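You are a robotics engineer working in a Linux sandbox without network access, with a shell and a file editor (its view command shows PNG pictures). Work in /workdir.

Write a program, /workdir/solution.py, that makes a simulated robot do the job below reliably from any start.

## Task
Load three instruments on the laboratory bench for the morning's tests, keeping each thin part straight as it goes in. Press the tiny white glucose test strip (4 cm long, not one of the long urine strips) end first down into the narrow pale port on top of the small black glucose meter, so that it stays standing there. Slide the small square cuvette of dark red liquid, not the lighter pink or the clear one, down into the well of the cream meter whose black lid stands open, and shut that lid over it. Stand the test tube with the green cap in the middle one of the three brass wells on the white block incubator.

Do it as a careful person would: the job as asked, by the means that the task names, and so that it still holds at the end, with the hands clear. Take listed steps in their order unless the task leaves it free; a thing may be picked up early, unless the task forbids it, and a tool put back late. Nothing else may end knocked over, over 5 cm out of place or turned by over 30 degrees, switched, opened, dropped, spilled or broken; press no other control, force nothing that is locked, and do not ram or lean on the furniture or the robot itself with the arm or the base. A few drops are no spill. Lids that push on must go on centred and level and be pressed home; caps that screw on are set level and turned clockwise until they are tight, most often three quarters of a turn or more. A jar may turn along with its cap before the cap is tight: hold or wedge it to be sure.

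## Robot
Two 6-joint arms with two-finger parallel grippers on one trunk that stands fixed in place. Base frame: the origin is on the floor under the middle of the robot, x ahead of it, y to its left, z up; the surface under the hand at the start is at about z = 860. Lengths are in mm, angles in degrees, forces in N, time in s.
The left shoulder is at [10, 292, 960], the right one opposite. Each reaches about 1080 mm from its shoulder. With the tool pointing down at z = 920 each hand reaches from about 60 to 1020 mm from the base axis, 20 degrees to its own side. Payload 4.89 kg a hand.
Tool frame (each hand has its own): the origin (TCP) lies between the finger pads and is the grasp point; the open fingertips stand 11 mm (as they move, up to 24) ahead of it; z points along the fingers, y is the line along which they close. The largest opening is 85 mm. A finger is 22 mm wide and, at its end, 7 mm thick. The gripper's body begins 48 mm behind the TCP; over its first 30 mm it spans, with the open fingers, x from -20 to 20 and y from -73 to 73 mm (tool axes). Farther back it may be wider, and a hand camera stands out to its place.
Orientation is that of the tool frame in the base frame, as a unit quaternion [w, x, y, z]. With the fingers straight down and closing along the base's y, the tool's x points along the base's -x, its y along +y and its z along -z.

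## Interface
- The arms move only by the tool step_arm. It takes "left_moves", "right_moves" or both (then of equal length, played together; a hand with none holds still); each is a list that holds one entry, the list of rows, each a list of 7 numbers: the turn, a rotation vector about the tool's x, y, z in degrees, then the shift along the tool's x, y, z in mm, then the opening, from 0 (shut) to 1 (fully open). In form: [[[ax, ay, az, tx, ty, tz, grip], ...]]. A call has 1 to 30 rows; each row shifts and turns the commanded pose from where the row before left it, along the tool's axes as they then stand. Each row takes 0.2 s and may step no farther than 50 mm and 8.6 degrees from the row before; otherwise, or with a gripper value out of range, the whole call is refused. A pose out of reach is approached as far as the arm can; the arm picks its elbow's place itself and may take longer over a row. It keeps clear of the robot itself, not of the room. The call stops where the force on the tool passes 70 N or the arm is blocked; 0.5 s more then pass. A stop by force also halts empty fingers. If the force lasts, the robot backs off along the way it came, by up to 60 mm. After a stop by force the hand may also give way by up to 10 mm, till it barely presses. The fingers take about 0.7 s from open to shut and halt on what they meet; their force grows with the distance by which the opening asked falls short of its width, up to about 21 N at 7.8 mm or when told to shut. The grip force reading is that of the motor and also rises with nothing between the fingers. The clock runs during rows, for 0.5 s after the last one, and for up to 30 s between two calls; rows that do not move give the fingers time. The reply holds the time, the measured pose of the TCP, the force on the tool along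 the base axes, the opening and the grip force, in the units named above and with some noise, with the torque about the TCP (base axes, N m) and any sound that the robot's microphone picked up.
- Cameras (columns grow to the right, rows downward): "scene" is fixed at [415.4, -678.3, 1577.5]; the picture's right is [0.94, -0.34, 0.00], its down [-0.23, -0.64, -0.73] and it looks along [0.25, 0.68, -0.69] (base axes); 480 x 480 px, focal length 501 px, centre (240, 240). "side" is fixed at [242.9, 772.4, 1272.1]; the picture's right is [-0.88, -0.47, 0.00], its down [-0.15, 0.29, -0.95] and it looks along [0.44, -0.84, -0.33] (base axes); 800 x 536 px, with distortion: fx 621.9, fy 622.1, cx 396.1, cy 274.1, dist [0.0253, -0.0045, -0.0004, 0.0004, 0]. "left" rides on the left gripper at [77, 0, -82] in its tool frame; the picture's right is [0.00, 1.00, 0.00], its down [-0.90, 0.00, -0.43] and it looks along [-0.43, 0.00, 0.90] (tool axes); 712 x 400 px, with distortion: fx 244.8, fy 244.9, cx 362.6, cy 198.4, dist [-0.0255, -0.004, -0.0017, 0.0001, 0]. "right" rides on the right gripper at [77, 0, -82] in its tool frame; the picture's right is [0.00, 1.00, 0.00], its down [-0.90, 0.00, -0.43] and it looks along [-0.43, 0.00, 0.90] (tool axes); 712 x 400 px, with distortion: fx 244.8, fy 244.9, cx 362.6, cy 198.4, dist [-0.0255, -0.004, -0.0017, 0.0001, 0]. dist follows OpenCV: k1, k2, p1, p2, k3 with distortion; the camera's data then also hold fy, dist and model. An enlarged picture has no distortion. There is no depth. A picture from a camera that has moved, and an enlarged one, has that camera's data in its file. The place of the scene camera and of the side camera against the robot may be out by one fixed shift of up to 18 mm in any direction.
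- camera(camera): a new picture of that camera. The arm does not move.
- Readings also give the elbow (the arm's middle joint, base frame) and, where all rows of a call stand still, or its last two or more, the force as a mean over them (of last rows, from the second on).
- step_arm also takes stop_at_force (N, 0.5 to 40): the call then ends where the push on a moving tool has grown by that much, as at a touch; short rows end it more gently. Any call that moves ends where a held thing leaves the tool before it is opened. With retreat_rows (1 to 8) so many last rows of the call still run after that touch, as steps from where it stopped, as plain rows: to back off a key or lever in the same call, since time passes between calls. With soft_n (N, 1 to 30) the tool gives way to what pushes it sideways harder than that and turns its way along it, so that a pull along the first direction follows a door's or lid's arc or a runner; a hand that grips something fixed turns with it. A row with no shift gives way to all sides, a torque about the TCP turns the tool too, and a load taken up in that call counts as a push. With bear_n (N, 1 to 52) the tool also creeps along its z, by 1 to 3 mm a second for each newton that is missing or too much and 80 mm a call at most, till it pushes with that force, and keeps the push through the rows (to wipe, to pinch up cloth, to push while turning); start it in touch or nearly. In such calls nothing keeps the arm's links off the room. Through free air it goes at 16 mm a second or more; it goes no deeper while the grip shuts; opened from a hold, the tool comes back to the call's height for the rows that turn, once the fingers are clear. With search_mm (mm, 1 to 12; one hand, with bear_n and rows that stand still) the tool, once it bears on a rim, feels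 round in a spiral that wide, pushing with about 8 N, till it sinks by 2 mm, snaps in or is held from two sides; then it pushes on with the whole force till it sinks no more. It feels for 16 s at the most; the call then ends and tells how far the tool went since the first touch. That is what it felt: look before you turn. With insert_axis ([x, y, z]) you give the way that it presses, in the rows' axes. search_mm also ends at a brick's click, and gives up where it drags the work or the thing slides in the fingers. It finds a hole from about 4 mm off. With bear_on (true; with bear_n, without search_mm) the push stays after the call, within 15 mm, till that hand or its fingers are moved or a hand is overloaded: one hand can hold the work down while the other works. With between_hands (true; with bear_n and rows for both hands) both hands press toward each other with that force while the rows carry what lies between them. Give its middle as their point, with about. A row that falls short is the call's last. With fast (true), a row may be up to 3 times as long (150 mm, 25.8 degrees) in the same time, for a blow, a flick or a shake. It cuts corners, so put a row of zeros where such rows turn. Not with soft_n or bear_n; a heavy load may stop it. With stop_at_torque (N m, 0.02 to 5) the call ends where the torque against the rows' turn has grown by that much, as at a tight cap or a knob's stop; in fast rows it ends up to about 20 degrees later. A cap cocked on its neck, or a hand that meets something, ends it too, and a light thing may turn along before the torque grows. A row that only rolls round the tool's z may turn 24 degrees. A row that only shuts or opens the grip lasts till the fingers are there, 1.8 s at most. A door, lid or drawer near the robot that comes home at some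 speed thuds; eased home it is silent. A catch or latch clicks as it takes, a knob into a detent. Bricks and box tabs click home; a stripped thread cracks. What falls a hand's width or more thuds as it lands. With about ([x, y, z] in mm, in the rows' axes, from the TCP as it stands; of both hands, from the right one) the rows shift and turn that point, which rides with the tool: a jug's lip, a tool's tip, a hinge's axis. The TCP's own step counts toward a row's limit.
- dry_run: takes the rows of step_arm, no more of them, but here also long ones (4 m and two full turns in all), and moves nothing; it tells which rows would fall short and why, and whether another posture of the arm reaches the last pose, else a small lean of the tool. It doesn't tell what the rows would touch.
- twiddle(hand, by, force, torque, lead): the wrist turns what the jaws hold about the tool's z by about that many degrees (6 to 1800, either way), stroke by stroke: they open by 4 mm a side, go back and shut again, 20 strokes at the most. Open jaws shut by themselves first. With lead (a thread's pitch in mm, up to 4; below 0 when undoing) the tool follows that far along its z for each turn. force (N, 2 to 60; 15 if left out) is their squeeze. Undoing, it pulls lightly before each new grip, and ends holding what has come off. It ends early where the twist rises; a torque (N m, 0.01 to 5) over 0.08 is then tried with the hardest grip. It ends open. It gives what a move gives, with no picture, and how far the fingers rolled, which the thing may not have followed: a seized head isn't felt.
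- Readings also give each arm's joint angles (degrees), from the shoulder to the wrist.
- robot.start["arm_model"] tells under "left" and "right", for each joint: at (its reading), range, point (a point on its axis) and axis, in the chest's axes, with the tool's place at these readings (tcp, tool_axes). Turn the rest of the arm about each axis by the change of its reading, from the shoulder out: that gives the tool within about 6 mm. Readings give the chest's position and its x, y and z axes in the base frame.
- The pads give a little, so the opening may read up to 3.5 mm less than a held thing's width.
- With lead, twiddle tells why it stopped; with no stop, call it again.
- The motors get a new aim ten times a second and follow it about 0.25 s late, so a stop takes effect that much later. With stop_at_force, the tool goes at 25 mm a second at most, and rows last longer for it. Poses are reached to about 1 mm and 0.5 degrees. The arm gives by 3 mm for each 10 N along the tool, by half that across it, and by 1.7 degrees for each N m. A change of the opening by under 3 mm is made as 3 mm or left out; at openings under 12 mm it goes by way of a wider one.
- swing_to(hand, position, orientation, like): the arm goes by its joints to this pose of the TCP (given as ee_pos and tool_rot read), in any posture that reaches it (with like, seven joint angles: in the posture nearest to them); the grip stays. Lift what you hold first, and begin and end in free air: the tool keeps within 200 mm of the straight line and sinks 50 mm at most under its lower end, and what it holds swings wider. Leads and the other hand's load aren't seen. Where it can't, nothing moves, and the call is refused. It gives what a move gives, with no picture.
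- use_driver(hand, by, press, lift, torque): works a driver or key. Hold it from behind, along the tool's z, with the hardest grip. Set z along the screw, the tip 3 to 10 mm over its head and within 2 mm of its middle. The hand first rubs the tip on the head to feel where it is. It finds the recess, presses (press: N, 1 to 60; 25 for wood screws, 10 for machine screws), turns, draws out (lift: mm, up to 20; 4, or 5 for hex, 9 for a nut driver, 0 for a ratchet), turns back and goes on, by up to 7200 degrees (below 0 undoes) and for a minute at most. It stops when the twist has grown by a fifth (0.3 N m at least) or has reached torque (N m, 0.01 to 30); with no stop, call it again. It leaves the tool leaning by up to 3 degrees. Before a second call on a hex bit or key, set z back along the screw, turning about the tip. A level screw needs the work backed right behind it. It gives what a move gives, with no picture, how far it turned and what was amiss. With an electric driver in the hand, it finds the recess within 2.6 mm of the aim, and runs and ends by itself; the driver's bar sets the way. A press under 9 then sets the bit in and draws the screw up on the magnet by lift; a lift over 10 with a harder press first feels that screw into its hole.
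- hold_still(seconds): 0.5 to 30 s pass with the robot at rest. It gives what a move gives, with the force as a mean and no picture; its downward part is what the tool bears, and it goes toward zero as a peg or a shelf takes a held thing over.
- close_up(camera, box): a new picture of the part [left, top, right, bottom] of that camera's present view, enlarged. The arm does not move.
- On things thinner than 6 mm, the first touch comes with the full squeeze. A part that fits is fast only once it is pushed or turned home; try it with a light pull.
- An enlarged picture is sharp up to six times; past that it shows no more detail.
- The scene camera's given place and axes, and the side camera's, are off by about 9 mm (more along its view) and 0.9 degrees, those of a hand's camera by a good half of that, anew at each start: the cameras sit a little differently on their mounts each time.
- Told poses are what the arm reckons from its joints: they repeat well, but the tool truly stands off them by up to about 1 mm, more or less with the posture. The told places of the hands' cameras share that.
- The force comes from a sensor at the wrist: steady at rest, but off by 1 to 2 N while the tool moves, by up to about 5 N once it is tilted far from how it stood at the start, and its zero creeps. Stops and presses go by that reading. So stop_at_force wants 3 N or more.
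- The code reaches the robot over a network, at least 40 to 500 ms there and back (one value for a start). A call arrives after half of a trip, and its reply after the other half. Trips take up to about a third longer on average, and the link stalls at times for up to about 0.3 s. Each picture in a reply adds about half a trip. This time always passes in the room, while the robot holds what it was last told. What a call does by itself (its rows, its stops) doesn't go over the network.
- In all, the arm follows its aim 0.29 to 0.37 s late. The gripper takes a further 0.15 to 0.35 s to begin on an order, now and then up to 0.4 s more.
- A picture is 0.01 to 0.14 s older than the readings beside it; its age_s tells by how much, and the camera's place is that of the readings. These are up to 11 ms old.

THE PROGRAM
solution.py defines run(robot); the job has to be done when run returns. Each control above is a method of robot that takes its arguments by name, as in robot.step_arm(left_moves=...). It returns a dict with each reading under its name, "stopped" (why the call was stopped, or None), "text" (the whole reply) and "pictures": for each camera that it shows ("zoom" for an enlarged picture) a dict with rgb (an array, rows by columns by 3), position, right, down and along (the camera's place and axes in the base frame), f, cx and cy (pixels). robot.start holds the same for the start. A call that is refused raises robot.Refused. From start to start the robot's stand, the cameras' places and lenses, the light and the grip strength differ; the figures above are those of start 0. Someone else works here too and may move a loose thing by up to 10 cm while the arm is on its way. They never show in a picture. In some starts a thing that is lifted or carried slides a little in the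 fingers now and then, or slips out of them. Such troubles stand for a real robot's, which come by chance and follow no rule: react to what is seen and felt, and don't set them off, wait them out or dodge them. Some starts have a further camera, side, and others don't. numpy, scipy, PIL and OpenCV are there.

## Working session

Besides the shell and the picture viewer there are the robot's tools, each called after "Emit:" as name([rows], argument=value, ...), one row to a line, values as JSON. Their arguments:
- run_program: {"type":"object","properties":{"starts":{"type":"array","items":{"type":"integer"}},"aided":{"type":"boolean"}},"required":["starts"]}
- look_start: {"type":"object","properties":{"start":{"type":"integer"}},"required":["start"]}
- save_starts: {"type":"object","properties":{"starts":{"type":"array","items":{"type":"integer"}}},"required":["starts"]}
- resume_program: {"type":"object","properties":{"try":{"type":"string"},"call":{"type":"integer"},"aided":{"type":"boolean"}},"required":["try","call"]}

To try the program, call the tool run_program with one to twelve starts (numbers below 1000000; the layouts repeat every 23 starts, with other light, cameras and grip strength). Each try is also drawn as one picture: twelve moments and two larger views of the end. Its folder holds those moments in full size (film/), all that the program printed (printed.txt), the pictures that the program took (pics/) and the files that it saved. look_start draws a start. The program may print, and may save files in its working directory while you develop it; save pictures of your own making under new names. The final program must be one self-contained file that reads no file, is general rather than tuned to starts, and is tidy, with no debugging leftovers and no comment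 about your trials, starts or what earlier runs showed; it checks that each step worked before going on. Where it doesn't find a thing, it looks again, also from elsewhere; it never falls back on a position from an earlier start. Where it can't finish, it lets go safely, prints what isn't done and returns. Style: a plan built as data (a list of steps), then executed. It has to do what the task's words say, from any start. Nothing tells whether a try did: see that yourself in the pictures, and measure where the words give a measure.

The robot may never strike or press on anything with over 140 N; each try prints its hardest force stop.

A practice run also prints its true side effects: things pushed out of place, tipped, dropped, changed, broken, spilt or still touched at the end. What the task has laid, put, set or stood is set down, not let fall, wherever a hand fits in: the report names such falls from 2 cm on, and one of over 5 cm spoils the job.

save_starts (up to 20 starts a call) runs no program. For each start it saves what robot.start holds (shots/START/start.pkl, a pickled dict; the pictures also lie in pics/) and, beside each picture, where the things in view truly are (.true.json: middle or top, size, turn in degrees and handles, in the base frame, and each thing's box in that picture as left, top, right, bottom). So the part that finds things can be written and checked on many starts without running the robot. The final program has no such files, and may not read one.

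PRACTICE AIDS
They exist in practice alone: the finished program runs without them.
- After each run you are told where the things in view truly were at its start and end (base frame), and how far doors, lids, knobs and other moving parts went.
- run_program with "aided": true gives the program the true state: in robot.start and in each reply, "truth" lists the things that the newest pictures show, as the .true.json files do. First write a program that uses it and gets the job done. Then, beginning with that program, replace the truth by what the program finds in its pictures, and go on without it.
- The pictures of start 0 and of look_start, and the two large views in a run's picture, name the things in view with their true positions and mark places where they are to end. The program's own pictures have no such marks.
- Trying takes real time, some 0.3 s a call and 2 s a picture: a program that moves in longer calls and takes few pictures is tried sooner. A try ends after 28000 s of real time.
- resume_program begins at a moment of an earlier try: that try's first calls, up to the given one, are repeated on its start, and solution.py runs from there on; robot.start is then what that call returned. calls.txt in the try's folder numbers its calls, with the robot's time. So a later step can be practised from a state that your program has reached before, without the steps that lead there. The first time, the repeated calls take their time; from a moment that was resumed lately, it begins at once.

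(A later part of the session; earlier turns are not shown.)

Emit:
run_program(starts=[101,102,103,104,105,106,107,108,109,110])

```text
start 101: the program ran to its end; ended at 259 s after 192 calls; force stops 0; side effects: none; picture: runs/054_start101/film.png
truly, at the start (base frame, mm): glucose strip middle [690.0, -380.0, 884.0], turned -90.0 degrees; glucose meter strip port top [610.0, -420.0, 920.0], turned -90.0 degrees; sample cuvette middle [610.0, -60.0, 888.0], turned -90.0 degrees; haemoglobin meter cuvette well top [905.0, -80.0, 932.0], turned -90.0 degrees; haemoglobin meter lid middle [986.0, -80.0, 977.0], turned to 95.0 degrees (shut 0.0, open 95.0); reagent tube middle [600.0, 450.0, 915.0], turned -90.0 degrees; block incubator middle well top [905.0, 150.0, 948.0], turned -90.0 degrees; glucose meter middle [595.0, -420.0, 897.0], turned -90.0 degrees; dropper cap middle [600.0, -510.0, 911.0], turned -90.0 degrees; sponge middle [600.0, -230.0, 876.0]; control dropper middle [600.0, -510.0, 890.0], turned -90.0 degrees; strip stand middle [690.0, -398.0, 869.0], turned -90.0 degrees; label printer print key middle [800.0, -350.0, 937.0], slid to -0.0 (shut 0.0, open 2.0); label printer power switch middle [768.0, -366.0, 902.0], turned to -0.0 degrees (shut 0.0, open 24.0); control cuvette middle [610.0, -100.0, 888.0], turned -90.0 degrees; urine strip reader power switch middle [796.0, -500.0, 944.0], turned to -0.0 degrees (shut 0.0, open 24.0)
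truly, at the end (base frame, mm): glucose strip middle [610.0, -421.0, 940.0], turned -90.0 degrees; glucose meter strip port top [610.0, -420.0, 920.0], turned -90.0 degrees; sample cuvette middle [905.0, -80.0, 955.0], turned -90.0 degrees; haemoglobin meter cuvette well top [905.0, -80.0, 932.0], turned -90.0 degrees; haemoglobin meter lid middle [900.0, -80.0, 966.0], turned to -0.0 degrees (shut 0.0, open 95.0); reagent tube middle [906.0, 149.0, 998.0], turned -90.0 degrees; block incubator middle well top [905.0, 150.0, 948.0], turned -90.0 degrees; balance tube middle [600.0, 490.0, 915.0], turned -90.0 degrees; dropper cap middle [600.0, -510.0, 911.0], turned -90.0 degrees; control dropper middle [600.0, -510.0, 890.0], turned -90.0 degrees; urine test strip middle [590.0, -665.0, 883.0], turned 0.0 degrees; spore test vial middle [600.0, 410.0, 899.0], turned -90.0 degrees; urine test strip middle [590.0, -700.0, 883.0], turned 0.0 degrees; glucose meter middle [595.0, -420.0, 897.0], turned -90.0 degrees; work rack middle [600.0, 430.0, 880.0], turned -90.0 degrees; strip rest middle [590.0, -700.0, 871.0], turned -90.0 degrees
truly, parts that move: haemoglobin meter lid turns from 0 (shut) to 95 (open) degrees: 95 at the start, -0 to 95 on the way, -0 at the end; label printer print key slides from 0 (shut) to 2 (open) mm: -0 at the start, -0 to -0 on the way, -0 at the end; label printer power switch turns from 0 (shut) to 24 (open) degrees: -0 at the start, -0 to -0 on the way, -0 at the end; urine strip reader power switch turns from 0 (shut) to 24 (open) degrees: -0 at the start, -0 to -0 on the way, -0 at the end; urine strip reader start key slides from 0 (shut) to 2 (open) mm: -0 at the start, -0 to -0 on the way, -0 at the end; haemoglobin meter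 read key slides from 0 (shut) to 2 (open) mm: -0 at the start, -0 to -0 on the way, -0 at the end; haemoglobin meter zero key slides from 0 (shut) to 2 (open) mm: -0 at the start, -0 to -0 on the way, -0 at the end; haemoglobin meter power switch turns from 0 (shut) to 24 (open) degrees: -0 at the start, -0 to -0 on the way, -0 at the end
All three instruments are loaded and the lid is shut.

start 102: the program ran to its end; ended at 324 s after 195 calls; force stops 0; side effects: none; picture: runs/054_start102/film.png
truly, at the start (base frame, mm): glucose strip middle [640.0, -430.0, 884.0], turned -90.0 degrees; glucose meter strip port top [560.0, -470.0, 920.0], turned -90.0 degrees; sample cuvette middle [560.0, -110.0, 888.0], turned -90.0 degrees; haemoglobin meter cuvette well top [855.0, -130.0, 932.0], turned -90.0 degrees; haemoglobin meter lid middle [936.0, -130.0, 977.0], turned to 95.0 degrees (shut 0.0, open 95.0); reagent tube middle [550.0, 400.0, 915.0], turned -90.0 degrees; block incubator middle well top [855.0, 100.0, 948.0], turned -90.0 degrees; sponge middle [550.0, -280.0, 876.0]; control cuvette middle [560.0, -150.0, 888.0], turned -90.0 degrees; glucose meter middle [545.0, -470.0, 897.0], turned -90.0 degrees; cuvette stand middle [560.0, -110.0, 870.0], turned -90.0 degrees; blank cuvette middle [560.0, -70.0, 888.0], turned -90.0 degrees; blood tube middle [530.0, 150.0, 915.0], turned -90.0 degrees; sealed specimen pot middle [848.0, -291.0, 1357.0], turned -86.0 degrees; strip canister middle [840.0, -215.0, 1382.0], turned -88.0 degrees; haemoglobin meter read key middle [719.0, -175.0, 902.0], slid to -0.0 (shut 0.0, open 2.0)
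truly, at the end (base frame, mm): glucose strip middle [560.0, -470.0, 940.0], turned -90.0 degrees; glucose meter strip port top [560.0, -470.0, 920.0], turned -90.0 degrees; sample cuvette middle [855.0, -130.0, 955.0], turned -90.0 degrees; haemoglobin meter cuvette well top [855.0, -130.0, 932.0], turned -90.0 degrees; haemoglobin meter lid middle [850.0, -130.0, 966.0], turned to -0.0 degrees (shut 0.0, open 95.0); reagent tube middle [855.0, 100.0, 998.0], turned -90.0 degrees; block incubator middle well top [855.0, 100.0, 948.0], turned -90.0 degrees; dropper cap middle [550.0, -560.0, 911.0], turned -90.0 degrees; balance tube middle [550.0, 440.0, 915.0], turned -90.0 degrees; control dropper middle [550.0, -560.0, 890.0], turned -90.0 degrees; glucose meter middle [545.0, -470.0, 897.0], turned -90.0 degrees; urine test strip middle [540.0, -715.0, 883.0], turned 0.0 degrees; microscope photo key middle [588.0, 760.0, 956.0], slid to -0.0 (shut 0.0, open 2.0); urine test strip middle [540.0, -750.0, 883.0], turned 0.0 degrees; spore test vial middle [550.0, 360.0, 899.0], turned -90.0 degrees; work rack middle [550.0, 380.0, 880.0], turned -90.0 degrees
truly, parts that move: haemoglobin meter lid turns from 0 (shut) to 95 (open) degrees: 95 at the start, -0 to 95 on the way, -0 at the end; haemoglobin meter read key slides from 0 (shut) to 2 (open) mm: -0 at the start, -0 to -0 on the way, -0 at the end; microscope photo key slides from 0 (shut) to 2 (open) mm: -0 at the start, -0 to -0 on the way, -0 at the end; label printer print key slides from 0 (shut) to 2 (open) mm: -0 at the start, -0 to -0 on the way, -0 at the end; label printer power switch turns from 0 (shut) to 24 (open) degrees: -0 at the start, -0 to -0 on the way, -0 at the end; urine strip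 reader power switch turns from 0 (shut) to 24 (open) degrees: -0 at the start, -0 to -0 on the way, -0 at the end; urine strip reader start key slides from 0 (shut) to 2 (open) mm: -0 at the start, -0 to -0 on the way, -0 at the end; haemoglobin meter zero key slides from 0 (shut) to 2 (open) mm: -0 at the start, -0 to -0 on the way, -0 at the end
All three instruments are loaded and the lid is shut.

start 103: the program ran to its end; ended at 306 s after 192 calls; force stops 0; side effects: none; picture: runs/054_start103/film.png
truly, at the start (base frame, mm): glucose strip middle [640.0, -380.0, 884.0], turned -90.0 degrees; glucose meter strip port top [560.0, -420.0, 920.0], turned -90.0 degrees; sample cuvette middle [560.0, -60.0, 888.0], turned -90.0 degrees; haemoglobin meter cuvette well top [855.0, -80.0, 932.0], turned -90.0 degrees; haemoglobin meter lid middle [936.0, -80.0, 977.0], turned to 95.0 degrees (shut 0.0, open 95.0); reagent tube middle [550.0, 450.0, 915.0], turned -90.0 degrees; block incubator middle well top [855.0, 150.0, 948.0], turned -90.0 degrees; blood tube middle [530.0, 200.0, 915.0], turned -90.0 degrees; blood tube middle [570.0, 160.0, 915.0], turned -90.0 degrees; sponge middle [550.0, -230.0, 876.0]; blood tube middle [570.0, 240.0, 915.0], turned -90.0 degrees; blood tube middle [530.0, 280.0, 915.0], turned -90.0 degrees; control cuvette middle [560.0, -100.0, 888.0], turned -90.0 degrees; sample rack middle [550.0, 220.0, 885.0], turned -90.0 degrees; sealed specimen pot middle [848.0, -241.0, 1357.0], turned -86.0 degrees; strip canister middle [840.0, -165.0, 1382.0], turned -88.0 degrees
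truly, at the end (base frame, mm): glucose strip middle [560.0, -420.0, 940.0], turned -90.0 degrees; glucose meter strip port top [560.0, -420.0, 920.0], turned -90.0 degrees; sample cuvette middle [856.0, -80.0, 955.0], turned -90.0 degrees; haemoglobin meter cuvette well top [855.0, -81.0, 932.0], turned -90.0 degrees; haemoglobin meter lid middle [850.0, -81.0, 966.0], turned to -0.0 degrees (shut 0.0, open 95.0); reagent tube middle [854.0, 149.0, 998.0], turned -87.0 degrees; block incubator middle well top [855.0, 150.0, 948.0], turned -90.0 degrees; balance tube middle [550.0, 490.0, 915.0], turned -90.0 degrees; dropper cap middle [550.0, -510.0, 911.0], turned -90.0 degrees; control dropper middle [550.0, -510.0, 890.0], turned -90.0 degrees; urine test strip middle [540.0, -665.0, 883.0], turned 0.0 degrees; spore test vial middle [550.0, 410.0, 899.0], turned -90.0 degrees; glucose meter middle [545.0, -420.0, 897.0], turned -90.0 degrees; work rack middle [550.0, 430.0, 880.0], turned -90.0 degrees; strip rest middle [540.0, -700.0, 871.0], turned -90.0 degrees; urine test strip middle [540.0, -735.0, 883.0], turned 0.0 degrees
truly, parts that move: haemoglobin meter lid turns from 0 (shut) to 95 (open) degrees: 95 at the start, -0 to 95 on the way, -0 at the end; label printer power switch turns from 0 (shut) to 24 (open) degrees: -0 at the start, -0 to -0 on the way, -0 at the end; label printer print key slides from 0 (shut) to 2 (open) mm: -0 at the start, -0 to -0 on the way, -0 at the end; urine strip reader power switch turns from 0 (shut) to 24 (open) degrees: -0 at the start, -0 to -0 on the way, -0 at the end; urine strip reader start key slides from 0 (shut) to 2 (open) mm: -0 at the start, -0 to -0 on the way, -0 at the end; haemoglobin meter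 read key slides from 0 (shut) to 2 (open) mm: -0 at the start, -0 to -0 on the way, -0 at the end; haemoglobin meter zero key slides from 0 (shut) to 2 (open) mm: -0 at the start, -0 to -0 on the way, -0 at the end; haemoglobin meter power switch turns from 0 (shut) to 24 (open) degrees: -0 at the start, -0 to -0 on the way, -0 at the end
All three instruments are loaded and the lid is shut.

start 104: the program ran to its end; ended at 294 s after 195 calls; force stops 0; side effects: none; picture: runs/054_start104/film.png
truly, at the start (base frame, mm): glucose strip middle [690.0, -380.0, 884.0], turned -90.0 degrees; glucose meter strip port top [610.0, -420.0, 920.0], turned -90.0 degrees; sample cuvette middle [610.0, -60.0, 888.0], turned -90.0 degrees; haemoglobin meter cuvette well top [905.0, -80.0, 932.0], turned -90.0 degrees; haemoglobin meter lid middle [986.0, -80.0, 977.0], turned to 95.0 degrees (shut 0.0, open 95.0); reagent tube middle [600.0, 450.0, 915.0], turned -90.0 degrees; block incubator middle well top [905.0, 150.0, 948.0], turned -90.0 degrees; blood tube middle [580.0, 200.0, 915.0], turned -90.0 degrees; blood tube middle [620.0, 160.0, 915.0], turned -90.0 degrees; blood tube middle [580.0, 280.0, 915.0], turned -90.0 degrees; blood tube middle [620.0, 240.0, 915.0], turned -90.0 degrees; sample rack middle [600.0, 220.0, 885.0], turned -90.0 degrees; blank cuvette middle [610.0, -20.0, 888.0], turned -90.0 degrees; cuvette stand middle [610.0, -60.0, 870.0], turned -90.0 degrees; control cuvette middle [610.0, -100.0, 888.0], turned -90.0 degrees; block incubator heat dial middle [768.0, 108.0, 919.0], turned to 0.0 degrees (shut 0.0, open 90.0)
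truly, at the end (base frame, mm): glucose strip middle [610.0, -420.0, 940.0], turned -90.0 degrees; glucose meter strip port top [610.0, -420.0, 920.0], turned -90.0 degrees; sample cuvette middle [904.0, -81.0, 955.0], turned -90.0 degrees; haemoglobin meter cuvette well top [905.0, -81.0, 932.0], turned -90.0 degrees; haemoglobin meter lid middle [900.0, -81.0, 966.0], turned to -0.0 degrees (shut 0.0, open 95.0); reagent tube middle [904.0, 150.0, 998.0], turned -94.0 degrees; block incubator middle well top [905.0, 150.0, 948.0], turned -90.0 degrees; balance tube middle [600.0, 490.0, 915.0], turned -90.0 degrees; dropper cap middle [600.0, -510.0, 911.0], turned -90.0 degrees; control dropper middle [600.0, -510.0, 890.0], turned -90.0 degrees; urine test strip middle [590.0, -665.0, 883.0], turned 0.0 degrees; spore test vial middle [600.0, 410.0, 899.0], turned -90.0 degrees; urine test strip middle [590.0, -700.0, 883.0], turned 0.0 degrees; work rack middle [600.0, 430.0, 880.0], turned -90.0 degrees; glucose meter middle [595.0, -420.0, 897.0], turned -90.0 degrees; strip rest middle [590.0, -700.0, 871.0], turned -90.0 degrees
truly, parts that move: haemoglobin meter lid turns from 0 (shut) to 95 (open) degrees: 95 at the start, -0 to 95 on the way, -0 at the end; block incubator heat dial turns from 0 (shut) to 90 (open) degrees: 0 at the start, 0 to 0 on the way, 0 at the end; label printer power switch turns from 0 (shut) to 24 (open) degrees: -0 at the start, -0 to -0 on the way, -0 at the end; label printer print key slides from 0 (shut) to 2 (open) mm: -0 at the start, -0 to -0 on the way, -0 at the end; urine strip reader power switch turns from 0 (shut) to 24 (open) degrees: -0 at the start, -0 to -0 on the way, -0 at the end; urine strip reader start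 key slides from 0 (shut) to 2 (open) mm: -0 at the start, -0 to -0 on the way, -0 at the end; haemoglobin meter read key slides from 0 (shut) to 2 (open) mm: -0 at the start, -0 to -0 on the way, -0 at the end; haemoglobin meter zero key slides from 0 (shut) to 2 (open) mm: -0 at the start, -0 to -0 on the way, -0 at the end
All three instruments are loaded and the lid is shut.

start 105: the program ran to its end; ended at 279 s after 199 calls; force stops 0; side effects: none; picture: runs/054_start105/film.png
truly, at the start (base frame, mm): glucose strip middle [640.0, -430.0, 884.0], turned -90.0 degrees; glucose meter strip port top [560.0, -470.0, 920.0], turned -90.0 degrees; sample cuvette middle [560.0, -110.0, 888.0], turned -90.0 degrees; haemoglobin meter cuvette well top [855.0, -130.0, 932.0], turned -90.0 degrees; haemoglobin meter lid middle [936.0, -130.0, 977.0], turned to 95.0 degrees (shut 0.0, open 95.0); reagent tube middle [550.0, 400.0, 915.0], turned -90.0 degrees; block incubator middle well top [855.0, 100.0, 948.0], turned -90.0 degrees; dropper cap middle [550.0, -560.0, 911.0], turned -90.0 degrees; glucose meter middle [545.0, -470.0, 897.0], turned -90.0 degrees; label printer print key middle [750.0, -400.0, 937.0], slid to -0.0 (shut 0.0, open 2.0); blood tube middle [530.0, 150.0, 915.0], turned -90.0 degrees; urine strip reader power switch middle [746.0, -550.0, 944.0], turned to -0.0 degrees (shut 0.0, open 24.0); label printer power switch middle [718.0, -416.0, 902.0], turned to -0.0 degrees (shut 0.0, open 24.0); blood tube middle [530.0, 230.0, 915.0], turned -90.0 degrees; blood tube middle [570.0, 110.0, 915.0], turned -90.0 degrees; blood tube middle [570.0, 190.0, 915.0], turned -90.0 degrees
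truly, at the end (base frame, mm): glucose strip middle [560.0, -471.0, 940.0], turned -90.0 degrees; glucose meter strip port top [560.0, -470.0, 920.0], turned -90.0 degrees; sample cuvette middle [854.0, -130.0, 955.0], turned -90.0 degrees; haemoglobin meter cuvette well top [855.0, -130.0, 932.0], turned -90.0 degrees; haemoglobin meter lid middle [850.0, -130.0, 966.0], turned to -0.0 degrees (shut 0.0, open 95.0); reagent tube middle [855.0, 100.0, 998.0], turned -100.0 degrees; block incubator middle well top [855.0, 100.0, 948.0], turned -90.0 degrees; dropper cap middle [550.0, -560.0, 911.0], turned -90.0 degrees; balance tube middle [550.0, 440.0, 915.0], turned -90.0 degrees; control dropper middle [550.0, -560.0, 890.0], turned -90.0 degrees; glucose meter middle [545.0, -470.0, 897.0], turned -90.0 degrees; microscope photo key middle [588.0, 760.0, 956.0], slid to -0.0 (shut 0.0, open 2.0); spore test vial middle [550.0, 360.0, 899.0], turned -90.0 degrees; work rack middle [550.0, 380.0, 880.0], turned -90.0 degrees; strip rest middle [540.0, -750.0, 871.0], turned -90.0 degrees; urine test strip middle [540.0, -785.0, 883.0], turned 0.0 degrees
truly, parts that move: haemoglobin meter lid turns from 0 (shut) to 95 (open) degrees: 95 at the start, -0 to 95 on the way, -0 at the end; label printer print key slides from 0 (shut) to 2 (open) mm: -0 at the start, -0 to -0 on the way, -0 at the end; urine strip reader power switch turns from 0 (shut) to 24 (open) degrees: -0 at the start, -0 to -0 on the way, -0 at the end; label printer power switch turns from 0 (shut) to 24 (open) degrees: -0 at the start, -0 to -0 on the way, -0 at the end; centrifuge timer dial turns from 0 (shut) to 120 (open) degrees: 0 at the start, 0 to 0 on the way, 0 at the end; microscope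 photo key slides from 0 (shut) to 2 (open) mm: -0 at the start, -0 to -0 on the way, -0 at the end; urine strip reader start key slides from 0 (shut) to 2 (open) mm: -0 at the start, -0 to -0 on the way, -0 at the end; haemoglobin meter zero key slides from 0 (shut) to 2 (open) mm: -0 at the start, -0 to -0 on the way, -0 at the end
All three instruments are loaded and the lid is shut.

start 106: the program ran to its end; ended at 244 s after 189 calls; force stops 0; side effects: none; picture: runs/054_start106/film.png
truly, at the start (base frame, mm): glucose strip middle [640.0, -380.0, 884.0], turned -90.0 degrees; glucose meter strip port top [560.0, -420.0, 920.0], turned -90.0 degrees; sample cuvette middle [560.0, -60.0, 888.0], turned -90.0 degrees; haemoglobin meter cuvette well top [855.0, -80.0, 932.0], turned -90.0 degrees; haemoglobin meter lid middle [936.0, -80.0, 977.0], turned to 95.0 degrees (shut 0.0, open 95.0); reagent tube middle [550.0, 450.0, 915.0], turned -90.0 degrees; block incubator middle well top [855.0, 150.0, 948.0], turned -90.0 degrees; blood tube middle [570.0, 160.0, 915.0], turned -90.0 degrees; blood tube middle [530.0, 200.0, 915.0], turned -90.0 degrees; blood tube middle [570.0, 240.0, 915.0], turned -90.0 degrees; blood tube middle [530.0, 280.0, 915.0], turned -90.0 degrees; sample rack middle [550.0, 220.0, 885.0], turned -90.0 degrees; block incubator heat dial middle [718.0, 108.0, 919.0], turned to 0.0 degrees (shut 0.0, open 90.0); sponge middle [550.0, -230.0, 876.0]; block incubator power switch middle [717.0, 205.0, 910.0], turned to -0.0 degrees (shut 0.0, open 24.0); centrifuge timer dial middle [658.0, 344.0, 932.0], turned to 0.0 degrees (shut 0.0, open 120.0)
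truly, at the end (base frame, mm): glucose strip middle [560.0, -420.0, 940.0], turned -90.0 degrees; glucose meter strip port top [560.0, -420.0, 920.0], turned -90.0 degrees; sample cuvette middle [855.0, -81.0, 955.0], turned -90.0 degrees; haemoglobin meter cuvette well top [855.0, -80.0, 932.0], turned -90.0 degrees; haemoglobin meter lid middle [850.0, -80.0, 966.0], turned to -0.0 degrees (shut 0.0, open 95.0); reagent tube middle [855.0, 149.0, 998.0], turned -95.0 degrees; block incubator middle well top [855.0, 150.0, 948.0], turned -90.0 degrees; balance tube middle [550.0, 490.0, 915.0], turned -90.0 degrees; dropper cap middle [550.0, -510.0, 911.0], turned -90.0 degrees; control dropper middle [550.0, -510.0, 890.0], turned -90.0 degrees; urine test strip middle [540.0, -665.0, 883.0], turned 0.0 degrees; spore test vial middle [550.0, 410.0, 899.0], turned -90.0 degrees; glucose meter middle [545.0, -420.0, 897.0], turned -90.0 degrees; work rack middle [550.0, 430.0, 880.0], turned -90.0 degrees; strip rest middle [540.0, -700.0, 871.0], turned -90.0 degrees; urine test strip middle [540.0, -735.0, 883.0], turned 0.0 degrees
truly, parts that move: haemoglobin meter lid turns from 0 (shut) to 95 (open) degrees: 95 at the start, -0 to 95 on the way, -0 at the end; block incubator heat dial turns from 0 (shut) to 90 (open) degrees: 0 at the start, 0 to 0 on the way, 0 at the end; block incubator power switch turns from 0 (shut) to 24 (open) degrees: -0 at the start, -0 to -0 on the way, -0 at the end; centrifuge timer dial turns from 0 (shut) to 120 (open) degrees: 0 at the start, 0 to 0 on the way, 0 at the end; label printer power switch turns from 0 (shut) to 24 (open) degrees: -0 at the start, -0 to -0 on the way, -0 at the end; label printer print key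 slides from 0 (shut) to 2 (open) mm: -0 at the start, -0 to -0 on the way, -0 at the end; urine strip reader power switch turns from 0 (shut) to 24 (open) degrees: -0 at the start, -0 to -0 on the way, -0 at the end; urine strip reader start key slides from 0 (shut) to 2 (open) mm: -0 at the start, -0 to -0 on the way, -0 at the end
All three instruments are loaded and the lid is shut.

start 107: the program ran to its end; ended at 337 s after 188 calls; force stops 0; side effects: none; picture: runs/054_start107/film.png
truly, at the start (base frame, mm): glucose strip middle [640.0, -380.0, 884.0], turned -90.0 degrees; glucose meter strip port top [560.0, -420.0, 920.0], turned -90.0 degrees; sample cuvette middle [560.0, -60.0, 888.0], turned -90.0 degrees; haemoglobin meter cuvette well top [855.0, -80.0, 932.0], turned -90.0 degrees; haemoglobin meter lid middle [936.0, -80.0, 977.0], turned to 95.0 degrees (shut 0.0, open 95.0); reagent tube middle [550.0, 450.0, 915.0], turned -90.0 degrees; block incubator middle well top [855.0, 150.0, 948.0], turned -90.0 degrees; blood tube middle [530.0, 200.0, 915.0], turned -90.0 degrees; blood tube middle [570.0, 240.0, 915.0], turned -90.0 degrees; blood tube middle [530.0, 280.0, 915.0], turned -90.0 degrees; blood tube middle [570.0, 160.0, 915.0], turned -90.0 degrees; sample rack middle [550.0, 220.0, 885.0], turned -90.0 degrees; centrifuge timer dial middle [658.0, 344.0, 932.0], turned to 0.0 degrees (shut 0.0, open 120.0); block incubator power switch middle [717.0, 205.0, 910.0], turned to -0.0 degrees (shut 0.0, open 24.0); spore test vial middle [550.0, 410.0, 899.0], turned -90.0 degrees; block incubator heat dial middle [718.0, 108.0, 919.0], turned to 0.0 degrees (shut 0.0, open 90.0)
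truly, at the end (base frame, mm): glucose strip middle [559.0, -420.0, 940.0], turned -90.0 degrees; glucose meter strip port top [559.0, -420.0, 920.0], turned -90.0 degrees; sample cuvette middle [855.0, -81.0, 955.0], turned -89.0 degrees; haemoglobin meter cuvette well top [855.0, -80.0, 932.0], turned -90.0 degrees; haemoglobin meter lid middle [850.0, -80.0, 966.0], turned to -0.0 degrees (shut 0.0, open 95.0); reagent tube middle [856.0, 149.0, 998.0], turned -91.0 degrees; block incubator middle well top [855.0, 150.0, 948.0], turned -90.0 degrees; dropper cap middle [550.0, -510.0, 911.0], turned -90.0 degrees; balance tube middle [550.0, 490.0, 915.0], turned -90.0 degrees; control dropper middle [550.0, -510.0, 890.0], turned -90.0 degrees; urine test strip middle [540.0, -665.0, 883.0], turned 0.0 degrees; urine test strip middle [540.0, -700.0, 883.0], turned 0.0 degrees; spore test vial middle [550.0, 410.0, 899.0], turned -90.0 degrees; glucose meter middle [544.0, -420.0, 897.0], turned -90.0 degrees; work rack middle [550.0, 430.0, 880.0], turned -90.0 degrees; strip rest middle [540.0, -700.0, 871.0], turned -90.0 degrees
truly, parts that move: haemoglobin meter lid turns from 0 (shut) to 95 (open) degrees: 95 at the start, -0 to 95 on the way, -0 at the end; centrifuge timer dial turns from 0 (shut) to 120 (open) degrees: 0 at the start, 0 to 0 on the way, 0 at the end; block incubator power switch turns from 0 (shut) to 24 (open) degrees: -0 at the start, -0 to -0 on the way, -0 at the end; block incubator heat dial turns from 0 (shut) to 90 (open) degrees: 0 at the start, 0 to 0 on the way, 0 at the end; label printer power switch turns from 0 (shut) to 24 (open) degrees: -0 at the start, -0 to -0 on the way, -0 at the end; label printer print key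 slides from 0 (shut) to 2 (open) mm: -0 at the start, -0 to -0 on the way, -0 at the end; urine strip reader power switch turns from 0 (shut) to 24 (open) degrees: -0 at the start, -0 to -0 on the way, -0 at the end; urine strip reader start key slides from 0 (shut) to 2 (open) mm: -0 at the start, -0 to -0 on the way, -0 at the end
All three instruments are loaded and the lid is shut.

start 108: the program ran to its end; ended at 249 s after 194 calls; force stops 0; side effects: none; picture: runs/054_start108/film.png
truly, at the start (base frame, mm): glucose strip middle [640.0, -380.0, 884.0], turned -90.0 degrees; glucose meter strip port top [560.0, -420.0, 920.0], turned -90.0 degrees; sample cuvette middle [560.0, -60.0, 888.0], turned -90.0 degrees; haemoglobin meter cuvette well top [855.0, -80.0, 932.0], turned -90.0 degrees; haemoglobin meter lid middle [936.0, -80.0, 977.0], turned to 95.0 degrees (shut 0.0, open 95.0); reagent tube middle [550.0, 450.0, 915.0], turned -90.0 degrees; block incubator middle well top [855.0, 150.0, 948.0], turned -90.0 degrees; blood tube middle [530.0, 200.0, 915.0], turned -90.0 degrees; blood tube middle [570.0, 160.0, 915.0], turned -90.0 degrees; blood tube middle [570.0, 240.0, 915.0], turned -90.0 degrees; blood tube middle [530.0, 280.0, 915.0], turned -90.0 degrees; sample rack middle [550.0, 220.0, 885.0], turned -90.0 degrees; blank cuvette middle [560.0, -20.0, 888.0], turned -90.0 degrees; block incubator heat dial middle [718.0, 108.0, 919.0], turned to 0.0 degrees (shut 0.0, open 90.0); cuvette stand middle [560.0, -60.0, 870.0], turned -90.0 degrees; centrifuge timer dial middle [658.0, 344.0, 932.0], turned to 0.0 degrees (shut 0.0, open 120.0)
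truly, at the end (base frame, mm): glucose strip middle [560.0, -420.0, 940.0], turned -90.0 degrees; glucose meter strip port top [560.0, -420.0, 920.0], turned -90.0 degrees; sample cuvette middle [856.0, -80.0, 955.0], turned -90.0 degrees; haemoglobin meter cuvette well top [855.0, -81.0, 932.0], turned -90.0 degrees; haemoglobin meter lid middle [850.0, -81.0, 966.0], turned to -0.0 degrees (shut 0.0, open 95.0); reagent tube middle [855.0, 150.0, 998.0], turned -95.0 degrees; block incubator middle well top [855.0, 150.0, 948.0], turned -90.0 degrees; dropper cap middle [550.0, -510.0, 911.0], turned -90.0 degrees; balance tube middle [550.0, 490.0, 915.0], turned -90.0 degrees; control dropper middle [550.0, -510.0, 890.0], turned -90.0 degrees; urine test strip middle [540.0, -665.0, 883.0], turned 0.0 degrees; spore test vial middle [550.0, 410.0, 899.0], turned -90.0 degrees; glucose meter middle [545.0, -420.0, 897.0], turned -90.0 degrees; work rack middle [550.0, 430.0, 880.0], turned -90.0 degrees; strip rest middle [540.0, -700.0, 871.0], turned -90.0 degrees; urine test strip middle [540.0, -735.0, 883.0], turned 0.0 degrees
truly, parts that move: haemoglobin meter lid turns from 0 (shut) to 95 (open) degrees: 95 at the start, -0 to 95 on the way, -0 at the end; block incubator heat dial turns from 0 (shut) to 90 (open) degrees: 0 at the start, 0 to 0 on the way, 0 at the end; centrifuge timer dial turns from 0 (shut) to 120 (open) degrees: 0 at the start, 0 to 0 on the way, 0 at the end; label printer power switch turns from 0 (shut) to 24 (open) degrees: -0 at the start, -0 to -0 on the way, -0 at the end; label printer print key slides from 0 (shut) to 2 (open) mm: -0 at the start, -0 to -0 on the way, -0 at the end; urine strip reader power switch turns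 from 0 (shut) to 24 (open) degrees: -0 at the start, -0 to -0 on the way, -0 at the end; urine strip reader start key slides from 0 (shut) to 2 (open) mm: -0 at the start, -0 to -0 on the way, -0 at the end; haemoglobin meter read key slides from 0 (shut) to 2 (open) mm: -0 at the start, -0 to -0 on the way, -0 at the end
All three instruments are loaded and the lid is shut.

start 109: the program ran to its end; ended at 235 s after 188 calls; force stops 0; side effects: none; picture: runs/054_start109/film.png
truly, at the start (base frame, mm): glucose strip middle [640.0, -380.0, 884.0], turned -90.0 degrees; glucose meter strip port top [560.0, -420.0, 920.0], turned -90.0 degrees; sample cuvette middle [560.0, -60.0, 888.0], turned -90.0 degrees; haemoglobin meter cuvette well top [855.0, -80.0, 932.0], turned -90.0 degrees; haemoglobin meter lid middle [936.0, -80.0, 977.0], turned to 95.0 degrees (shut 0.0, open 95.0); reagent tube middle [550.0, 450.0, 915.0], turned -90.0 degrees; block incubator middle well top [855.0, 150.0, 948.0], turned -90.0 degrees; blood tube middle [530.0, 200.0, 915.0], turned -90.0 degrees; blood tube middle [570.0, 160.0, 915.0], turned -90.0 degrees; blood tube middle [530.0, 280.0, 915.0], turned -90.0 degrees; blood tube middle [570.0, 240.0, 915.0], turned -90.0 degrees; sponge middle [550.0, -230.0, 876.0]; sample rack middle [550.0, 220.0, 885.0], turned -90.0 degrees; control cuvette middle [560.0, -100.0, 888.0], turned -90.0 degrees; sealed specimen pot middle [848.0, -241.0, 1357.0], turned -86.0 degrees; glucose meter middle [545.0, -420.0, 897.0], turned -90.0 degrees
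truly, at the end (base frame, mm): glucose strip middle [560.0, -420.0, 940.0], turned -90.0 degrees; glucose meter strip port top [560.0, -420.0, 920.0], turned -90.0 degrees; sample cuvette middle [855.0, -80.0, 955.0], turned -90.0 degrees; haemoglobin meter cuvette well top [855.0, -81.0, 932.0], turned -90.0 degrees; haemoglobin meter lid middle [850.0, -81.0, 966.0], turned to -0.0 degrees (shut 0.0, open 95.0); reagent tube middle [854.0, 150.0, 998.0], turned -93.0 degrees; block incubator middle well top [855.0, 150.0, 948.0], turned -90.0 degrees; balance tube middle [550.0, 490.0, 915.0], turned -90.0 degrees; dropper cap middle [550.0, -510.0, 911.0], turned -90.0 degrees; control dropper middle [550.0, -510.0, 890.0], turned -90.0 degrees; urine test strip middle [540.0, -665.0, 883.0], turned 0.0 degrees; spore test vial middle [550.0, 410.0, 899.0], turned -90.0 degrees; urine test strip middle [540.0, -700.0, 883.0], turned 0.0 degrees; glucose meter middle [545.0, -420.0, 897.0], turned -90.0 degrees; work rack middle [550.0, 430.0, 880.0], turned -90.0 degrees; strip rest middle [540.0, -700.0, 871.0], turned -90.0 degrees
truly, parts that move: haemoglobin meter lid turns from 0 (shut) to 95 (open) degrees: 95 at the start, -0 to 95 on the way, -0 at the end; label printer power switch turns from 0 (shut) to 24 (open) degrees: -0 at the start, -0 to -0 on the way, -0 at the end; label printer print key slides from 0 (shut) to 2 (open) mm: -0 at the start, -0 to -0 on the way, -0 at the end; urine strip reader power switch turns from 0 (shut) to 24 (open) degrees: -0 at the start, -0 to -0 on the way, -0 at the end; urine strip reader start key slides from 0 (shut) to 2 (open) mm: -0 at the start, -0 to -0 on the way, -0 at the end; haemoglobin meter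 read key slides from 0 (shut) to 2 (open) mm: -0 at the start, -0 to -0 on the way, -0 at the end; haemoglobin meter zero key slides from 0 (shut) to 2 (open) mm: -0 at the start, -0 to -0 on the way, -0 at the end; haemoglobin meter power switch turns from 0 (shut) to 24 (open) degrees: -0 at the start, -0 to -0 on the way, -0 at the end
All three instruments are loaded and the lid is shut.

start 110: the program ran to its end; ended at 298 s after 189 calls; force stops 0; side effects: none; picture: runs/054_start110/film.png
truly, at the start (base frame, mm): glucose strip middle [640.0, -380.0, 884.0], turned -90.0 degrees; glucose meter strip port top [560.0, -420.0, 920.0], turned -90.0 degrees; sample cuvette middle [560.0, -60.0, 888.0], turned -90.0 degrees; haemoglobin meter cuvette well top [855.0, -80.0, 932.0], turned -90.0 degrees; haemoglobin meter lid middle [936.0, -80.0, 977.0], turned to 95.0 degrees (shut 0.0, open 95.0); reagent tube middle [550.0, 450.0, 915.0], turned -90.0 degrees; block incubator middle well top [855.0, 150.0, 948.0], turned -90.0 degrees; blood tube middle [530.0, 200.0, 915.0], turned -90.0 degrees; blood tube middle [570.0, 240.0, 915.0], turned -90.0 degrees; blood tube middle [530.0, 280.0, 915.0], turned -90.0 degrees; blood tube middle [570.0, 160.0, 915.0], turned -90.0 degrees; sample rack middle [550.0, 220.0, 885.0], turned -90.0 degrees; centrifuge timer dial middle [658.0, 344.0, 932.0], turned to 0.0 degrees (shut 0.0, open 120.0); sponge middle [550.0, -230.0, 876.0]; label printer print key middle [750.0, -350.0, 937.0], slid to -0.0 (shut 0.0, open 2.0); sealed specimen pot middle [848.0, -241.0, 1357.0], turned -86.0 degrees
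truly, at the end (base frame, mm): glucose strip middle [560.0, -421.0, 940.0], turned -90.0 degrees; glucose meter strip port top [560.0, -420.0, 920.0], turned -90.0 degrees; sample cuvette middle [855.0, -80.0, 955.0], turned -90.0 degrees; haemoglobin meter cuvette well top [855.0, -80.0, 932.0], turned -90.0 degrees; haemoglobin meter lid middle [850.0, -80.0, 966.0], turned to -0.0 degrees (shut 0.0, open 95.0); reagent tube middle [855.0, 149.0, 998.0], turned -86.0 degrees; block incubator middle well top [855.0, 150.0, 948.0], turned -90.0 degrees; balance tube middle [550.0, 490.0, 915.0], turned -90.0 degrees; dropper cap middle [550.0, -510.0, 911.0], turned -90.0 degrees; control dropper middle [550.0, -510.0, 890.0], turned -90.0 degrees; urine test strip middle [540.0, -665.0, 883.0], turned 0.0 degrees; spore test vial middle [550.0, 410.0, 899.0], turned -90.0 degrees; glucose meter middle [545.0, -420.0, 897.0], turned -90.0 degrees; work rack middle [550.0, 430.0, 880.0], turned -90.0 degrees; strip rest middle [540.0, -700.0, 871.0], turned -90.0 degrees; specimen cup lid middle [550.0, -815.0, 928.0], turned -90.0 degrees
truly, parts that move: haemoglobin meter lid turns from 0 (shut) to 95 (open) degrees: 95 at the start, -0 to 95 on the way, -0 at the end; centrifuge timer dial turns from 0 (shut) to 120 (open) degrees: 0 at the start, 0 to 0 on the way, 0 at the end; label printer print key slides from 0 (shut) to 2 (open) mm: -0 at the start, -0 to -0 on the way, -0 at the end; block incubator power switch turns from 0 (shut) to 24 (open) degrees: -0 at the start, -0 to -0 on the way, -0 at the end; centrifuge stop key slides from 0 (shut) to 2 (open) mm: -0 at the start, -0 to -0 on the way, -0 at the end; label printer power switch turns from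 0 (shut) to 24 (open) degrees: -0 at the start, -0 to -0 on the way, -0 at the end; urine strip reader power switch turns from 0 (shut) to 24 (open) degrees: -0 at the start, -0 to -0 on the way, -0 at the end; urine strip reader start key slides from 0 (shut) to 2 (open) mm: -0 at the start, -0 to -0 on the way, -0 at the end
All three instruments are loaded and the lid is shut.
```

```bash
cd /workdir && ls && cmp solution.py dev/final_1.py && wc -l solution.py && ls runs | tail -15 && ls runs/054_start101
```

```text
__pycache__
build.sh
dev
pics
runs
shots
solution.py
src
start0
1156 solution.py
052_start11
052_start8
052_start9
053_start12
053_start13
054_start101
054_start102
054_start103
054_start104
054_start105
054_start106
054_start107
054_start108
054_start109
054_start110
calls.txt
film
film.png
pics
printed.txt
solution.py
```

View /workdir/runs/054_start101/film.png

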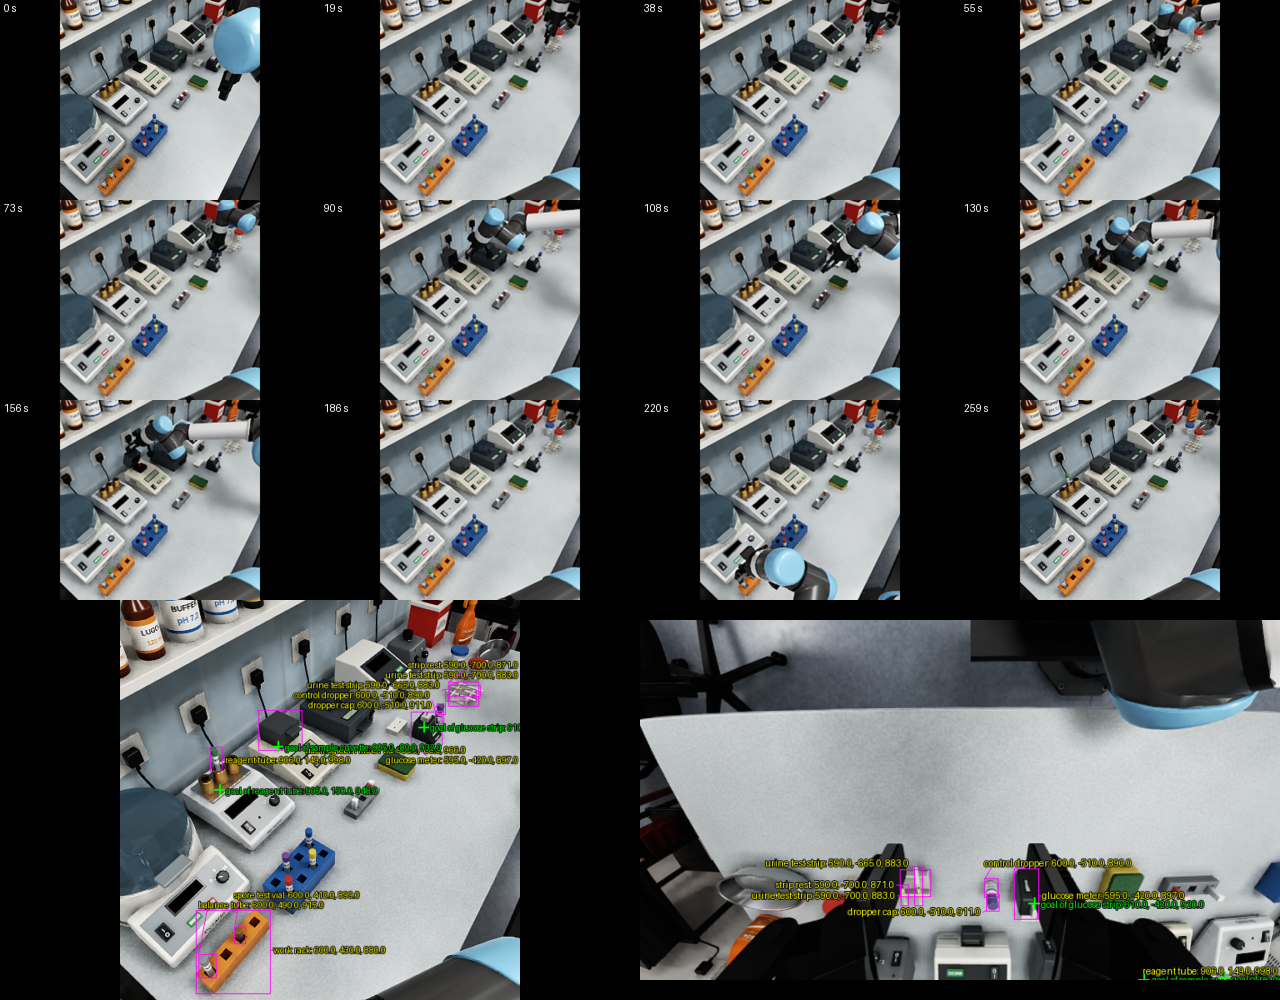

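```bash
cd /workdir && ls runs/054_start101/pics | grep png | head -80; ls runs/054_start101/film; cat runs/054_start101/printed.txt; head -60 runs/054_start101/calls.txt | cut -c1-150
```

```text
000_left.png
000_right.png
000_scene.png
000_side.png
005_zoom.png
006_zoom.png
007_zoom.png
012_zoom.png
013_zoom.png
014_zoom.png
017_right.png
018_zoom.png
019_zoom.png
020_zoom.png
021_zoom.png
025_zoom.png
027_zoom.png
032_right.png
033_zoom.png
035_zoom.png
036_zoom.png
037_zoom.png
038_zoom.png
039_zoom.png
040_zoom.png
041_zoom.png
042_zoom.png
047_zoom.png
050_zoom.png
054_zoom.png
060_zoom.png
061_zoom.png
071_zoom.png
076_right.png
078_zoom.png
079_zoom.png
080_zoom.png
081_zoom.png
085_zoom.png
087_zoom.png
090_zoom.png
095_right.png
096_zoom.png
097_zoom.png
099_zoom.png
100_zoom.png
101_zoom.png
102_zoom.png
103_zoom.png
104_zoom.png
108_zoom.png
110_zoom.png
114_zoom.png
121_zoom.png
122_zoom.png
132_zoom.png
135_zoom.png
138_zoom.png
162_zoom.png
168_left.png
169_zoom.png
170_zoom.png
171_zoom.png
174_zoom.png
177_zoom.png
181_left.png
182_zoom.png
184_zoom.png
185_zoom.png
186_zoom.png
187_zoom.png
188_zoom.png
189_zoom.png
190_zoom.png
191_zoom.png
192_zoom.png
193_zoom.png
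194_zoom.png
196_zoom.png
198_zoom.png
00_0s.png
01_19s.png
02_38s.png
03_55s.png
04_73s.png
05_90s.png
06_108s.png
07_130s.png
08_156s.png
09_186s.png
10_220s.png
11_259s.png
All three instruments are loaded and the lid is shut.
1 2.6 s step_arm
2 3.7 s step_arm
3 5.7 s step_arm
4 5.9 s close_up
5 7.5 s close_up
6 7.8 s close_up
7 10.6 s step_arm
8 11.8 s step_arm
9 14.4 s step_arm
10 14.5 s close_up
11 16.2 s close_up
12 16.5 s close_up
13 19.1 s step_arm
14 19.3 s camera
15 20.3 s close_up
16 21.3 s close_up
17 22.3 s close_up
18 23.0 s close_up
19 26.8 s step_arm
20 28.2 s step_arm
21 28.4 s close_up
22 30.2 s step_arm
23 30.4 s close_up
24 32.7 s step_arm
25 33.7 s step_arm
26 37.3 s step_arm
27 37.4 s camera
28 37.7 s close_up
29 38.4 s close_up
30 39.0 s close_up
31 39.6 s close_up
32 40.4 s close_up
33 41.1 s close_up
34 41.8 s close_up
35 42.6 s close_up
36 43.4 s close_up
37 47.2 s step_arm
38 48.8 s step_arm
39 49.0 s close_up
40 51.4 s step_arm
41 53.6 s step_arm
42 53.8 s close_up
43 55.1 s step_arm
44 57.5 s step_arm
45 57.7 s close_up
46 59.6 s step_arm
47 61.8 s step_arm
48 62.7 s step_arm
49 64.5 s step_arm
50 64.7 s close_up
51 65.1 s close_up
52 67.2 s step_arm
53 68.4 s step_arm
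54 70.6 s step_arm
55 72.6 s step_arm
56 74.4 s step_arm
57 76.0 s step_arm
58 77.4 s step_arm
59 77.5 s close_up
60 78.9 s step_arm
```

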